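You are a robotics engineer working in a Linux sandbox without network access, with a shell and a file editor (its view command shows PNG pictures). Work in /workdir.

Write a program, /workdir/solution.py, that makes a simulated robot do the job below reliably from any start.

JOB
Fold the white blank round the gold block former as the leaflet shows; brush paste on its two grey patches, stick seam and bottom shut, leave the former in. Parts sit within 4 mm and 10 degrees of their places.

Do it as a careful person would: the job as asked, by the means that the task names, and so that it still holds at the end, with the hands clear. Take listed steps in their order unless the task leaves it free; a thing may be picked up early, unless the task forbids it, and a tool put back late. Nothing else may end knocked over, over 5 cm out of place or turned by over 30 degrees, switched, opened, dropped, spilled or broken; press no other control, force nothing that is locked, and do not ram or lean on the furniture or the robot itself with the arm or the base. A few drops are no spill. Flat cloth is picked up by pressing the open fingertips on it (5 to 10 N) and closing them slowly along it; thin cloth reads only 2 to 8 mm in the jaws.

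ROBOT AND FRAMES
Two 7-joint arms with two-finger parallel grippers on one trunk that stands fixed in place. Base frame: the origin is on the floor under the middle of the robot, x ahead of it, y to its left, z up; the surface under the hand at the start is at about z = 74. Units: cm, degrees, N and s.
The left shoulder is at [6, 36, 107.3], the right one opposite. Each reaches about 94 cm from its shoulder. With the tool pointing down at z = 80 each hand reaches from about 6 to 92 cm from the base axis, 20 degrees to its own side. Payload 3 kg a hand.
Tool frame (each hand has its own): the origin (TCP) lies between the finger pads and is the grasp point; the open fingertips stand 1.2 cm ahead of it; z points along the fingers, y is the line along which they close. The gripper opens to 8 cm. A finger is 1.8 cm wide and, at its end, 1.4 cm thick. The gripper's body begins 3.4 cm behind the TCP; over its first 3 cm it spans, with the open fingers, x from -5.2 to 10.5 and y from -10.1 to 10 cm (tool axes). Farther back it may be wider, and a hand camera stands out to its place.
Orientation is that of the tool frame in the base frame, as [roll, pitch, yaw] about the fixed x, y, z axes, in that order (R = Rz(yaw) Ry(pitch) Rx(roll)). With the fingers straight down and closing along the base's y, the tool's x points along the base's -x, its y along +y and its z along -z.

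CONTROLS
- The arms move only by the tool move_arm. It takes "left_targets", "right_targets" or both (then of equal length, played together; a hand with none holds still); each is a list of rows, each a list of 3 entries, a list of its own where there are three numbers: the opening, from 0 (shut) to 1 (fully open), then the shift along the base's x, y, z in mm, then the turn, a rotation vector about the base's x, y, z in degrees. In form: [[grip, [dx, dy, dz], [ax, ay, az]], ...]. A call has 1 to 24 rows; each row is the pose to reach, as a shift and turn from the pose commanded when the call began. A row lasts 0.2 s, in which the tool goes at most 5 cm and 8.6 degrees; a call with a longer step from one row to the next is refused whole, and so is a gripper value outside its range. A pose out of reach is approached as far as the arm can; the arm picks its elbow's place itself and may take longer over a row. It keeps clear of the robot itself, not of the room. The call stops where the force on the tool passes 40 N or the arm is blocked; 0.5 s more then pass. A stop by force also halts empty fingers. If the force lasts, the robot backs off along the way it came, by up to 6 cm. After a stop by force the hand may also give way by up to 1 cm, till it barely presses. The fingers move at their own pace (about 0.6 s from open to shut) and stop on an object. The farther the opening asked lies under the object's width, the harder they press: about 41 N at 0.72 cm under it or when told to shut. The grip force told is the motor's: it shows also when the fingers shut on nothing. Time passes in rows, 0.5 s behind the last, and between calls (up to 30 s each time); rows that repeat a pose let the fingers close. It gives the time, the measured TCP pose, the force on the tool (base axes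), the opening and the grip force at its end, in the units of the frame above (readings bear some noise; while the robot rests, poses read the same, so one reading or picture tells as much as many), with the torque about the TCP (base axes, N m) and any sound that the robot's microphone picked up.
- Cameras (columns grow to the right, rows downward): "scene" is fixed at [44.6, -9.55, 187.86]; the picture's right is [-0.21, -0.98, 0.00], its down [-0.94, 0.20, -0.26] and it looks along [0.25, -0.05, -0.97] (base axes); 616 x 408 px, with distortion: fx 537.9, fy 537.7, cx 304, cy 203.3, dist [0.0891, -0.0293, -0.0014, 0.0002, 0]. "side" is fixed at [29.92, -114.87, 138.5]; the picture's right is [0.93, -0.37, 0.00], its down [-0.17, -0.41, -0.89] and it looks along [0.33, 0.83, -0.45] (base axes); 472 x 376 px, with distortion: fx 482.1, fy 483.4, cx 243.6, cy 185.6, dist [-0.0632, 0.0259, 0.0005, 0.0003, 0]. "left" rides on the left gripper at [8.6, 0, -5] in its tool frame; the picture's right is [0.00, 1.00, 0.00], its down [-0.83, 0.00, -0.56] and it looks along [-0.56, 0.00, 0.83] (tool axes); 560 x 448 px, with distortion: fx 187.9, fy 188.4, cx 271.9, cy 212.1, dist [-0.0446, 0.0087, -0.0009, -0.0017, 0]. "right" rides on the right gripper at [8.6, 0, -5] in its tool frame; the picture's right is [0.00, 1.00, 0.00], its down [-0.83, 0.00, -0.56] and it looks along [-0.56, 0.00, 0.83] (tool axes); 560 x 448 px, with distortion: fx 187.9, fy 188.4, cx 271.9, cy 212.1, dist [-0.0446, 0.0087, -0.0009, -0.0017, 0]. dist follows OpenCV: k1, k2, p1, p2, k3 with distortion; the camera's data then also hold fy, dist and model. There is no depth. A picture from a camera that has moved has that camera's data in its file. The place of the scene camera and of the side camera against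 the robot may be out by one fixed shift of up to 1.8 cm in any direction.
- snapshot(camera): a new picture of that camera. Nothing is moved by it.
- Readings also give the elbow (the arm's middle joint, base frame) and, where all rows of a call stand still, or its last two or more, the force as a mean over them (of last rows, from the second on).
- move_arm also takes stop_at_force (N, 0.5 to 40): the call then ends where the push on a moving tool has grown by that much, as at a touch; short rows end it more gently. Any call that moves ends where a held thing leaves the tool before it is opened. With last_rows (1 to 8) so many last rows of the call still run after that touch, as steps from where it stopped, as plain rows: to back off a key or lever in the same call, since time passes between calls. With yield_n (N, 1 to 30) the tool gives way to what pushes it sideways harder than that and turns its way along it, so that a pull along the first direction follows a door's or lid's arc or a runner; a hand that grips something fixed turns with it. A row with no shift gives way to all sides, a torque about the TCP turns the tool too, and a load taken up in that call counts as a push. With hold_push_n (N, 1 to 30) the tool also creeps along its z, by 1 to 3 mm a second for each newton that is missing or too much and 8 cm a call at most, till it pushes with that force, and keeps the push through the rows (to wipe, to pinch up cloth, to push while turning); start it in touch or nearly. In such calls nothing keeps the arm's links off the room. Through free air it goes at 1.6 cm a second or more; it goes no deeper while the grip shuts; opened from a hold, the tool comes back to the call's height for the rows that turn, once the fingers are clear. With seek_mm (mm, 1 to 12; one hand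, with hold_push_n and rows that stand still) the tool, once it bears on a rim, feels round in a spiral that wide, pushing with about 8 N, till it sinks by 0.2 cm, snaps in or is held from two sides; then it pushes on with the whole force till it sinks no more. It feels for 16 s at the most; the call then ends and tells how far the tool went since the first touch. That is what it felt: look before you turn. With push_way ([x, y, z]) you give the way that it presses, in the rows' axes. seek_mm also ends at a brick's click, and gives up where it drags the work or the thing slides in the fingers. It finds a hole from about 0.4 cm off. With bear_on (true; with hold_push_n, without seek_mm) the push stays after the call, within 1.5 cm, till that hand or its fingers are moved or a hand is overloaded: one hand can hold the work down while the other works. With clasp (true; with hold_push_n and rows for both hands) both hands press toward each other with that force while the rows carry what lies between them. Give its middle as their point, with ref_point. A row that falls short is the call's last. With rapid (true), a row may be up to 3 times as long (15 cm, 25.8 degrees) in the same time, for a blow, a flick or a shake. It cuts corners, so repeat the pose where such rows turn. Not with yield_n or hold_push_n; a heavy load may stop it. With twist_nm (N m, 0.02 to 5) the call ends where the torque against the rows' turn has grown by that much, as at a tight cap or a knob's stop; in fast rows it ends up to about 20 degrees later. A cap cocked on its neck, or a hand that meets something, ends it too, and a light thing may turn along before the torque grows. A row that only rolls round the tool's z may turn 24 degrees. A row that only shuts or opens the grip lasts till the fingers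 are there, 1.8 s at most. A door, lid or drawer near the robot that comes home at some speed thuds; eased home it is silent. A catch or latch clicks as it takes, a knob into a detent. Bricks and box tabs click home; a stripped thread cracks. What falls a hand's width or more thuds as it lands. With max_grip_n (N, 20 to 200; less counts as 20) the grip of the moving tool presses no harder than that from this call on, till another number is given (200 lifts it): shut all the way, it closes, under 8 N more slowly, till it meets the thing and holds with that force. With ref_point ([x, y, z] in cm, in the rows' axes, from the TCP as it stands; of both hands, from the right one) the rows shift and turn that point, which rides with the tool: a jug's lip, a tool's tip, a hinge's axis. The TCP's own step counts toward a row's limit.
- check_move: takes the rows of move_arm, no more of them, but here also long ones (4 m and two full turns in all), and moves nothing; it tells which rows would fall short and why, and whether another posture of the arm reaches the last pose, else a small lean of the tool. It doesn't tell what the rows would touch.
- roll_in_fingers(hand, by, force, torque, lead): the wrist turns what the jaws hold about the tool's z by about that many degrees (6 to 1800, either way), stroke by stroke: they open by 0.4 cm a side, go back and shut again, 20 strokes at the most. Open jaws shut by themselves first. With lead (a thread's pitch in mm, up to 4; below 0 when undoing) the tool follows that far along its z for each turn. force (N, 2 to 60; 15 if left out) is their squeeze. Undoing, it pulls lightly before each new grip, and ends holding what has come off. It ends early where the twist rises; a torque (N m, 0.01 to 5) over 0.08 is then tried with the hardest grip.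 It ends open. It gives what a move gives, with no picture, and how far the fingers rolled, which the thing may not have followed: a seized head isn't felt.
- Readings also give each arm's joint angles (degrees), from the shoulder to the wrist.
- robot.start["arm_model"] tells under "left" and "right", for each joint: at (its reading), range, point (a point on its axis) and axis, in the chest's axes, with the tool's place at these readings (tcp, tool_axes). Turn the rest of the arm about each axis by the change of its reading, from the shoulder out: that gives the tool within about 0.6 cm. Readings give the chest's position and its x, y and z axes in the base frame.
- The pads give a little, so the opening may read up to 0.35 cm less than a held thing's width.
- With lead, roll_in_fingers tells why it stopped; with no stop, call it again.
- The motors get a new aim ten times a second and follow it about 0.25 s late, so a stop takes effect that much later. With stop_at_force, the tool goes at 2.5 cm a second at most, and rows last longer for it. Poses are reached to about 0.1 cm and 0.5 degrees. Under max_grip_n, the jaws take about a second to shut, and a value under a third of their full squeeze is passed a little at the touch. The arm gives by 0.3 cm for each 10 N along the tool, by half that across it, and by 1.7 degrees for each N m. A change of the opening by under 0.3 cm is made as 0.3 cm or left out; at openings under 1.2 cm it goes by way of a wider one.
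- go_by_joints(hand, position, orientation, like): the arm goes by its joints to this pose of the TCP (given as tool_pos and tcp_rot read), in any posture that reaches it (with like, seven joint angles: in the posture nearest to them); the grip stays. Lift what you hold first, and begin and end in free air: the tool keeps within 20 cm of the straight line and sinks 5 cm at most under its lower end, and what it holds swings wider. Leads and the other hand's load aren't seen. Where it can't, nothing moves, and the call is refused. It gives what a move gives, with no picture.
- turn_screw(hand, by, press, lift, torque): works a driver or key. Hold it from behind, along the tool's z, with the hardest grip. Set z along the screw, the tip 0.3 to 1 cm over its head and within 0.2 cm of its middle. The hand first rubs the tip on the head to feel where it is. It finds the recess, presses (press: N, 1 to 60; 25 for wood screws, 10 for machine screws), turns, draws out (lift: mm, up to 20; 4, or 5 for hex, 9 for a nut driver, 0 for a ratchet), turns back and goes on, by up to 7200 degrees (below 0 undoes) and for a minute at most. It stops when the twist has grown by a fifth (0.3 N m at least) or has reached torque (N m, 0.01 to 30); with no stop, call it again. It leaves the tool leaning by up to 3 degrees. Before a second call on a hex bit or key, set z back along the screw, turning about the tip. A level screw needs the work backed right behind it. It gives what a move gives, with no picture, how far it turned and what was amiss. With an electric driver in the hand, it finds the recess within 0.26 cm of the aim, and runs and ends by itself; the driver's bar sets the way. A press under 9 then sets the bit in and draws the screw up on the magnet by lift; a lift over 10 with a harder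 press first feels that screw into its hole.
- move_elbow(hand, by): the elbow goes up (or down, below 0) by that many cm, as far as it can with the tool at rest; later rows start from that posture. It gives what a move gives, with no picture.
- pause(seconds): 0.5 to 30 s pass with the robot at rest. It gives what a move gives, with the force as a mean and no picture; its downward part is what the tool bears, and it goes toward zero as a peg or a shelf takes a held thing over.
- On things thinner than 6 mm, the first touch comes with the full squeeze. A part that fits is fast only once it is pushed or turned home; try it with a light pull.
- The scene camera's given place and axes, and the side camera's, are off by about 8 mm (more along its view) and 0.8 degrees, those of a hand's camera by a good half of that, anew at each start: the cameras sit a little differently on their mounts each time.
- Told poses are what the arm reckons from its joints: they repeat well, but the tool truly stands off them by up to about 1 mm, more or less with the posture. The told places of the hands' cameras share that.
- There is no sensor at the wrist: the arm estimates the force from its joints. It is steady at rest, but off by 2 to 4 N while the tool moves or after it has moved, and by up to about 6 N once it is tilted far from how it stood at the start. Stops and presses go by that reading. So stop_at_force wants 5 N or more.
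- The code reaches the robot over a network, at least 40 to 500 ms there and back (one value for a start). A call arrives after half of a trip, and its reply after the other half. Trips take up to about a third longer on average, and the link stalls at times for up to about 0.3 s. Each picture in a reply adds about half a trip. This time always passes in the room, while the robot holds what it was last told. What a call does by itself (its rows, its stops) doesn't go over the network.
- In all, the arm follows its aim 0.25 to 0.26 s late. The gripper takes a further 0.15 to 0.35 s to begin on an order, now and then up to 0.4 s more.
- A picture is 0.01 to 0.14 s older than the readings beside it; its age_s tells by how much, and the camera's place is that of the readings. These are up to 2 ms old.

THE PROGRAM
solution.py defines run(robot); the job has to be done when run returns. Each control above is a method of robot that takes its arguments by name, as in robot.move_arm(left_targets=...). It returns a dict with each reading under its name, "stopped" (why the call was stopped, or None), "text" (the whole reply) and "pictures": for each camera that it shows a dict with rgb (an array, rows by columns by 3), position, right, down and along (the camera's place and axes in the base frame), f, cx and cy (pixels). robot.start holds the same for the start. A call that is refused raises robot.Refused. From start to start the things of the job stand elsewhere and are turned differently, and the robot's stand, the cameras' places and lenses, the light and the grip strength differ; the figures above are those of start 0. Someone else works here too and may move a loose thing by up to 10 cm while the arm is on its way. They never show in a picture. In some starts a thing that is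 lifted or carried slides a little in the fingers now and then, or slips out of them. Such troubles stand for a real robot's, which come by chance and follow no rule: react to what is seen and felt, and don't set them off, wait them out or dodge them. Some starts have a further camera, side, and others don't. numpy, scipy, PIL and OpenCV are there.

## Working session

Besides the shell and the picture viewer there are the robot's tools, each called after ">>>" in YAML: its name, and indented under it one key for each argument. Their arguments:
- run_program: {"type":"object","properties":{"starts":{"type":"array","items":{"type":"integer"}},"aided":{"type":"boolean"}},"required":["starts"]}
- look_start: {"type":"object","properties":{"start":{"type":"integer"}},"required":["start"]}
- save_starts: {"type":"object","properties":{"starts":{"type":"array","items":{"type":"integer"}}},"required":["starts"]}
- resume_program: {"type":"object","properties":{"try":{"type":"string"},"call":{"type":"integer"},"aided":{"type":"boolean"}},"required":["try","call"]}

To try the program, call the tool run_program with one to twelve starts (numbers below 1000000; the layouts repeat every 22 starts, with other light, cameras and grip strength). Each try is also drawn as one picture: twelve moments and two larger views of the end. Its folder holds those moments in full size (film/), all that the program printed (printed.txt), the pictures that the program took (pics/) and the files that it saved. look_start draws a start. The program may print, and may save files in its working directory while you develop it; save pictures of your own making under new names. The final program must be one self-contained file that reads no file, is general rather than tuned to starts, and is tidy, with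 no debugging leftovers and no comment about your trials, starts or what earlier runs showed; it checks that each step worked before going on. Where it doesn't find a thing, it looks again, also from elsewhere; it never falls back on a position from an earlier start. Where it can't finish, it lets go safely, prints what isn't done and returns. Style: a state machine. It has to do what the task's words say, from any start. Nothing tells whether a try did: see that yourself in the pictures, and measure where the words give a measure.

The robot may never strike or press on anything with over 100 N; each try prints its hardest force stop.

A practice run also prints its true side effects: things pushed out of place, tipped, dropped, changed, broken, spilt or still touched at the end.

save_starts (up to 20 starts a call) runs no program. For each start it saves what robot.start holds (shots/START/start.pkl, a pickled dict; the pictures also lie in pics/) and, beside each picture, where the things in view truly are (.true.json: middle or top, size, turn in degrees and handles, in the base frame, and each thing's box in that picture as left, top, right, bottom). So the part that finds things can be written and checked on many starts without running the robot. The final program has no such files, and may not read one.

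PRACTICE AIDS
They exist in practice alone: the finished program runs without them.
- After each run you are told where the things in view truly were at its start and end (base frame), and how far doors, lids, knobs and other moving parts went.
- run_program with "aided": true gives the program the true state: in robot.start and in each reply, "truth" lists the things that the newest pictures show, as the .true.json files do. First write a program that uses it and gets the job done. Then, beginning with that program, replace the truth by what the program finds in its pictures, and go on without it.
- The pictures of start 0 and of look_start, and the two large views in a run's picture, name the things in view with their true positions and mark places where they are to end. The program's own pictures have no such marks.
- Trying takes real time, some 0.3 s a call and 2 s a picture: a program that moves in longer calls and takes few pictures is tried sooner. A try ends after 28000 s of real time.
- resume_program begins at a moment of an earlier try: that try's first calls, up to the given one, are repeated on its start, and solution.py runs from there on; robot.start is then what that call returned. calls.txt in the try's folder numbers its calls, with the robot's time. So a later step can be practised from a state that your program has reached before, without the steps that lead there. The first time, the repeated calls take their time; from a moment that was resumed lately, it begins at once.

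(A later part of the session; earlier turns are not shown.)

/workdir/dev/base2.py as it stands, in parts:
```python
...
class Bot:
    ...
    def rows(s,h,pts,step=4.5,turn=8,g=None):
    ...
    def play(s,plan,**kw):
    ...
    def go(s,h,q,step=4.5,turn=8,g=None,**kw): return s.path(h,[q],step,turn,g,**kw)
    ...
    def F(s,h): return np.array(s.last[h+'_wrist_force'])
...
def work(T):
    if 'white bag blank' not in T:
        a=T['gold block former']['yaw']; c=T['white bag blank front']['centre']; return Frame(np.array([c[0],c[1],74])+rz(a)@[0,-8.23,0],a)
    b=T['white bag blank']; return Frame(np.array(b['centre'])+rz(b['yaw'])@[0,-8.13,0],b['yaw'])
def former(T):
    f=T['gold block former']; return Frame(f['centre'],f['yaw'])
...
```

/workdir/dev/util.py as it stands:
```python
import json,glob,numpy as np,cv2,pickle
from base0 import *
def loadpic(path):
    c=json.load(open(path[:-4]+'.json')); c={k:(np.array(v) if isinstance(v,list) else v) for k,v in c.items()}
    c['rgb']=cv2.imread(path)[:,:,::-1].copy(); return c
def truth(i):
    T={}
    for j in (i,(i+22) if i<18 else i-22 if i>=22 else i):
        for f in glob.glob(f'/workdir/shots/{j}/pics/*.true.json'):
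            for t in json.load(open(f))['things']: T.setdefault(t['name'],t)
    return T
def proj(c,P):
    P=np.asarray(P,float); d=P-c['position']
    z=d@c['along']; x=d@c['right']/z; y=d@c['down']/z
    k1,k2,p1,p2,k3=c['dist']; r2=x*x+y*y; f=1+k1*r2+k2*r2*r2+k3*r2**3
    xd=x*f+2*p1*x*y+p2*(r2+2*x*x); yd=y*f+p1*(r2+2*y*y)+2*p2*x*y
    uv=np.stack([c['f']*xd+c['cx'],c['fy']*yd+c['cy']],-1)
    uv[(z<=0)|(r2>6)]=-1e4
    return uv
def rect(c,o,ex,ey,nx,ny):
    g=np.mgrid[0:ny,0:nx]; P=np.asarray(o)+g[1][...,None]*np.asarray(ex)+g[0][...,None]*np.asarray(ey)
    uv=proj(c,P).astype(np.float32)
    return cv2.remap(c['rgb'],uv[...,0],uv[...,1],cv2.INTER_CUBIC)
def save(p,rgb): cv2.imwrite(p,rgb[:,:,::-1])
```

View /workdir/pics/m1.png

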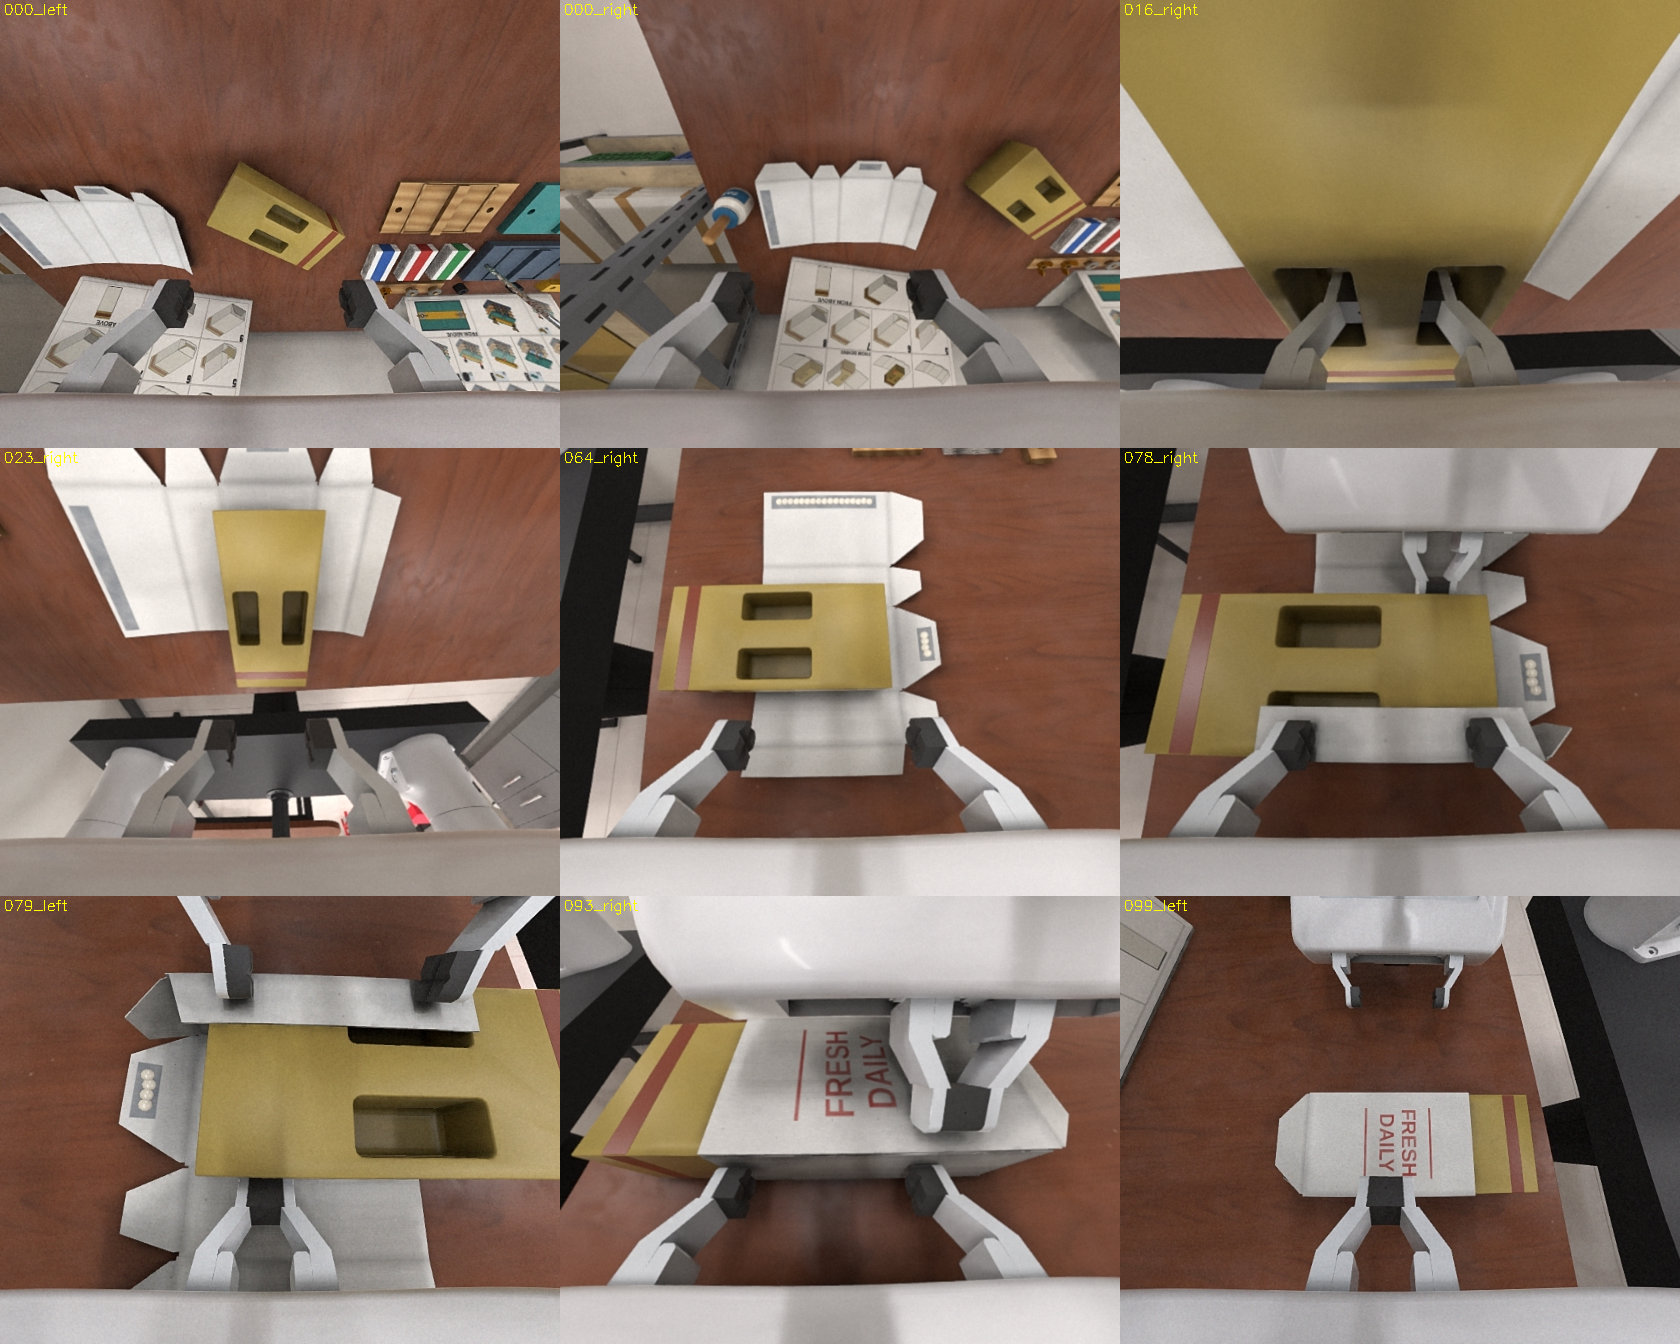

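```bash
cd /workdir; cat > dev/t4.py <<'E'
from util import *
from scipy.spatial.transform import Rotation as Rot
for i in range(0,40,3):
    s=pickle.load(open(f'shots/{i}/start.pkl','rb'))
    o='%2d '%i
    for h in ('left','right'):
        c=s['pictures'][h]; R=Rot.from_euler('xyz',s[h+'_tcp_rot'],degrees=True).as_matrix()
        o+='%s %s %s f%.0f %s %s|'%(np.round(s[h+'_tool_pos']),np.round(R.T@(np.array(c['position'])-s[h+'_tool_pos']),1),np.round(R.T@c['along'],2),c['f'],c['rgb'].shape[:2],c['model'])
    T=truth(i); print(o,[T[k]['now'] for k in sorted(T) if 'now' in T[k] and 'blank' in k],s['chest position'])
T=truth(7)
for k,t in T.items():
    if 'blank' not in k: print(k,{a:b for a,b in t.items() if a not in('name','box')})
E
python3 dev/t4.py | cut -c1-300
```

```text
 0 [42. 58. 99.] [ 8.7 -0.  -5.2] [-0.56  0.    0.83] f188 (448, 560) radial|[ 45. -34. 106.] [ 8.7  0.  -5. ] [-0.56 -0.    0.83] f188 (448, 560) radial| [8.1, 21.5, 11.0, 24.0, 25.5, 3.6, 24.0, 22.0] [0.01, -0.0, 107.32]
 3 [ 55.  21. 107.] [ 8.6 -0.1 -5.2] [-0.56 -0.    0.83] f188 (448, 560) radial|[ 58. -23.  99.] [ 8.6 -0.1 -5.1] [-0.56 -0.    0.83] f188 (448, 560) radial| [8.1, 21.5, 11.0, 24.0, 25.5, 3.6, 24.0, 22.0] [0.01, 0.0, 107.3]
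 6 [52.  7. 97.] [ 8.5  0.1 -5.2] [-0.56  0.    0.83] f188 (448, 560) radial|[ 53. -28. 102.] [ 8.6  0.1 -5. ] [-0.56  0.    0.83] f188 (448, 560) radial| [8.1, 21.5, 11.0, 24.0, 25.5, 3.6, 24.0, 22.0] [-0.01, -0.0, 107.31]
 9 [ 56.  12. 107.] [ 8.6 -0.2 -5.2] [-0.56  0.    0.83] f188 (448, 560) radial|[ 51. -28. 107.] [ 8.6 -0.1 -5. ] [-0.56  0.    0.83] f188 (448, 560) radial| [8.1, 21.5, 11.0, 24.0, 25.5, 3.6, 24.0, 22.0] [-0.02, -0.0, 107.29]
12 [ 54.  15. 100.] [ 8.7  0.1 -5.2] [-0.56 -0.    0.83] f188 (448, 560) radial|[ 49. -20. 107.] [ 8.7  0.1 -5. ] [-0.56 -0.    0.83] f188 (448, 560) radial| [8.1, 21.5, 11.0, 24.0, 25.5, 3.6, 24.0, 22.0] [-0.0, -0.0, 107.31]
15 [ 53.  24. 107.] [ 8.7 -0.1 -5.2] [-0.56 -0.    0.83] f188 (448, 560) radial|[ 50. -29. 108.] [ 8.6 -0.1 -5.1] [-0.56 -0.    0.83] f188 (448, 560) radial| [8.1, 21.5, 24.0, 25.5, 3.6, 24.0] [0.0, 0.0, 107.29]
18 [ 62.  19. 103.] [ 8.7 -0.1 -5.2] [-0.56  0.    0.83] f188 (448, 560) radial|[ 48. -26. 105.] [ 8.7 -0.1 -5.1] [-0.56  0.    0.83] f188 (448, 560) radial| [8.1, 21.5, 24.0, 25.5, 3.6, 24.0] [-0.0, -0.0, 107.29]
21 [ 53.  13. 104.] [ 8.6  0.2 -5.2] [-0.56  0.    0.83] f188 (448, 560) radial|[ 53. -31. 103.] [ 8.6  0.1 -5. ] [-0.56  0.    0.83] f188 (448, 560) radial| [8.1, 21.5, 11.0, 24.0, 25.5, 3.6, 24.0, 22.0] [-0.02, -0.01, 107.3]
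24 [ 55.  15. 101.] [ 8.7  0.1 -5.2] [-0.56  0.    0.83] f188 (448, 560) radial|[ 44. -28. 104.] [ 8.7  0.  -5. ] [-0.56 -0.    0.83] f188 (448, 560) radial| [8.1, 21.5, 11.0, 24.0, 25.5, 3.6, 24.0, 22.0] [-0.0, 0.01, 107.3]
27 [42. 57. 98.] [ 8.5  0.  -5.2] [-0.56  0.    0.83] f188 (448, 560) radial|[ 55. -37.  98.] [ 8.5 -0.  -5. ] [-0.56  0.    0.83] f188 (448, 560) radial| [8.1, 21.5, 11.0, 24.0, 25.5, 3.6, 24.0, 22.0] [0.01, 0.03, 107.29]
30 [ 66.  18. 100.] [ 8.6 -0.1 -5.2] [-0.56 -0.    0.83] f188 (448, 560) radial|[ 51. -35. 102.] [ 8.6 -0.1 -5. ] [-0.56 -0.    0.83] f188 (448, 560) radial| [8.1, 21.5, 25.5, 3.6, 24.0] [-0.0, 0.0, 107.3]
33 [ 65.  25. 102.] [ 8.7 -0.1 -5.2] [-0.56  0.    0.83] f188 (448, 560) radial|[ 47. -23. 100.] [ 8.7 -0.1 -5.1] [-0.56  0.    0.83] f188 (448, 560) radial| [8.0, 21.5, 11.0, 24.0, 25.5, 3.5, 24.0, 22.0] [-0.01, -0.0, 107.29]
36 [ 41.   5. 106.] [ 8.8 -0.1 -5.2] [-0.56 -0.    0.83] f188 (448, 560) radial|[ 41. -32. 108.] [ 8.7 -0.  -5. ] [-0.56 -0.    0.83] f188 (448, 560) radial| [8.1, 21.5, 11.0, 25.5, 3.6, 24.0] [-0.02, 0.01, 107.32]
39 [69. 13. 98.] [ 8.8  0.  -5.2] [-0.56 -0.    0.83] f188 (448, 560) radial|[ 46. -30. 101.] [ 8.7  0.  -5.1] [-0.56  0.    0.83] f188 (448, 560) radial| [21.5, 11.0, 24.0, 25.5, 3.6, 24.0, 22.0] [-0.01, -0.01, 107.29]
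gold block former {'centre': [61.9, 23.2, 76.6], 'size': [9.8, 20.0, 5.3], 'yaw': -103.0, 'tilt': 0, 'foot_top_z': [74.0, 79.3]}
paste pot brush {'centre': [85.4, -28.5, 80.8], 'size': [4.4, 4.4, 11.2], 'yaw': -87.0, 'tilt': 0, 'foot_top_z': [75.2, 86.4]}
paste pot {'centre': [85.4, -28.5, 77.1], 'size': [5.8, 5.8, 6.2], 'yaw': -87.0, 'tilt': 0, 'foot_top_z': [74.0, 80.2]}
press board {'centre': [65.8, 49.2, 74.8], 'size': [21.0, 10.6, 1.7], 'yaw': -90.0, 'tilt': 0, 'foot_top_z': [74.0, 75.7]}
blue banded bundle {'centre': [79.5, 41.2, 75.1], 'size': [5.0, 9.5, 2.2], 'yaw': -90.0, 'tilt': 0, 'foot_top_z': [74.0, 76.2]}
leaflet {'centre': [97.9, 1.7, 87.3], 'size': [42.0, 19.3, 26.5], 'yaw': -104.0, 'tilt': 0, 'foot_top_z': [74.0, 100.5]}
red banded bundle {'centre': [79.5, 49.2, 75.1], 'size': [5.0, 9.5, 2.2], 'yaw': -90.0, 'tilt': 0, 'foot_top_z': [74.0, 76.2]}
wing nut {'centre': [89.6, 38.9, 76.0], 'size': [4.9, 1.9, 2.4], 'yaw': 0.0, 'tilt': 0, 'foot_top_z': [74.8, 77.2]}
green banded bundle {'centre': [79.5, 57.2, 75.1], 'size': [5.0, 9.5, 2.2], 'yaw': -90.0, 'tilt': 0, 'foot_top_z': [74.0, 76.2]}
```

```bash
cd /workdir; cp solution.py dev/old_solution.py; cat dev/base2.py > solution.py; cat >> solution.py <<'E'
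SH={'left':np.array([6,36.]),'right':np.array([6,-36.])}
PARK={'left':[32,46,106,180,0,0],'right':[32,-42,106,180,0,0]}
def hover(h,p,z,lim=72):
    d=np.array(p[:2])-SH[h]; return np.r_[SH[h]+d*min(1,lim/np.linalg.norm(d)),z]
def run(robot):
    b=Bot(robot); T={t['name']:t for t in robot.start['truth']}
    b.play({'left':b.rows('left',[[48,14,107,180,-10,0]],g=8),'right':b.rows('right',[[48,-22,107,180,-10,0]],g=8)})
    T.update(b.truth(('left','right')))
    b.go('left',PARK['left'])
    W=work(T); F=former(T)
    for az in (180,95,275):
        b.go('right',np.r_[hover('right',W(3.8,7,0),101),az,0,0]); T.update(b.truth(('right',)))
    print('elbow',b.last['right_elbow'])
    p=np.array(T['paste pot']['centre'])
    b.go('right',np.r_[hover('right',p+[-4,10,0],101),120,-10,0]); T.update(b.truth(('right',)))
    print('elbow',b.last['right_elbow'])
    b.go('right',PARK['right'])
    for az in (180,265,85):
        b.go('left',np.r_[hover('left',F.o,101),az,0,0]); T.update(b.truth(('left',)))
    b.go('left',PARK['left']); T.update(b.truth(('scene',)))
    pickle.dump(T,open('T.pkl','wb'))
E
```

```text
(no output)
```

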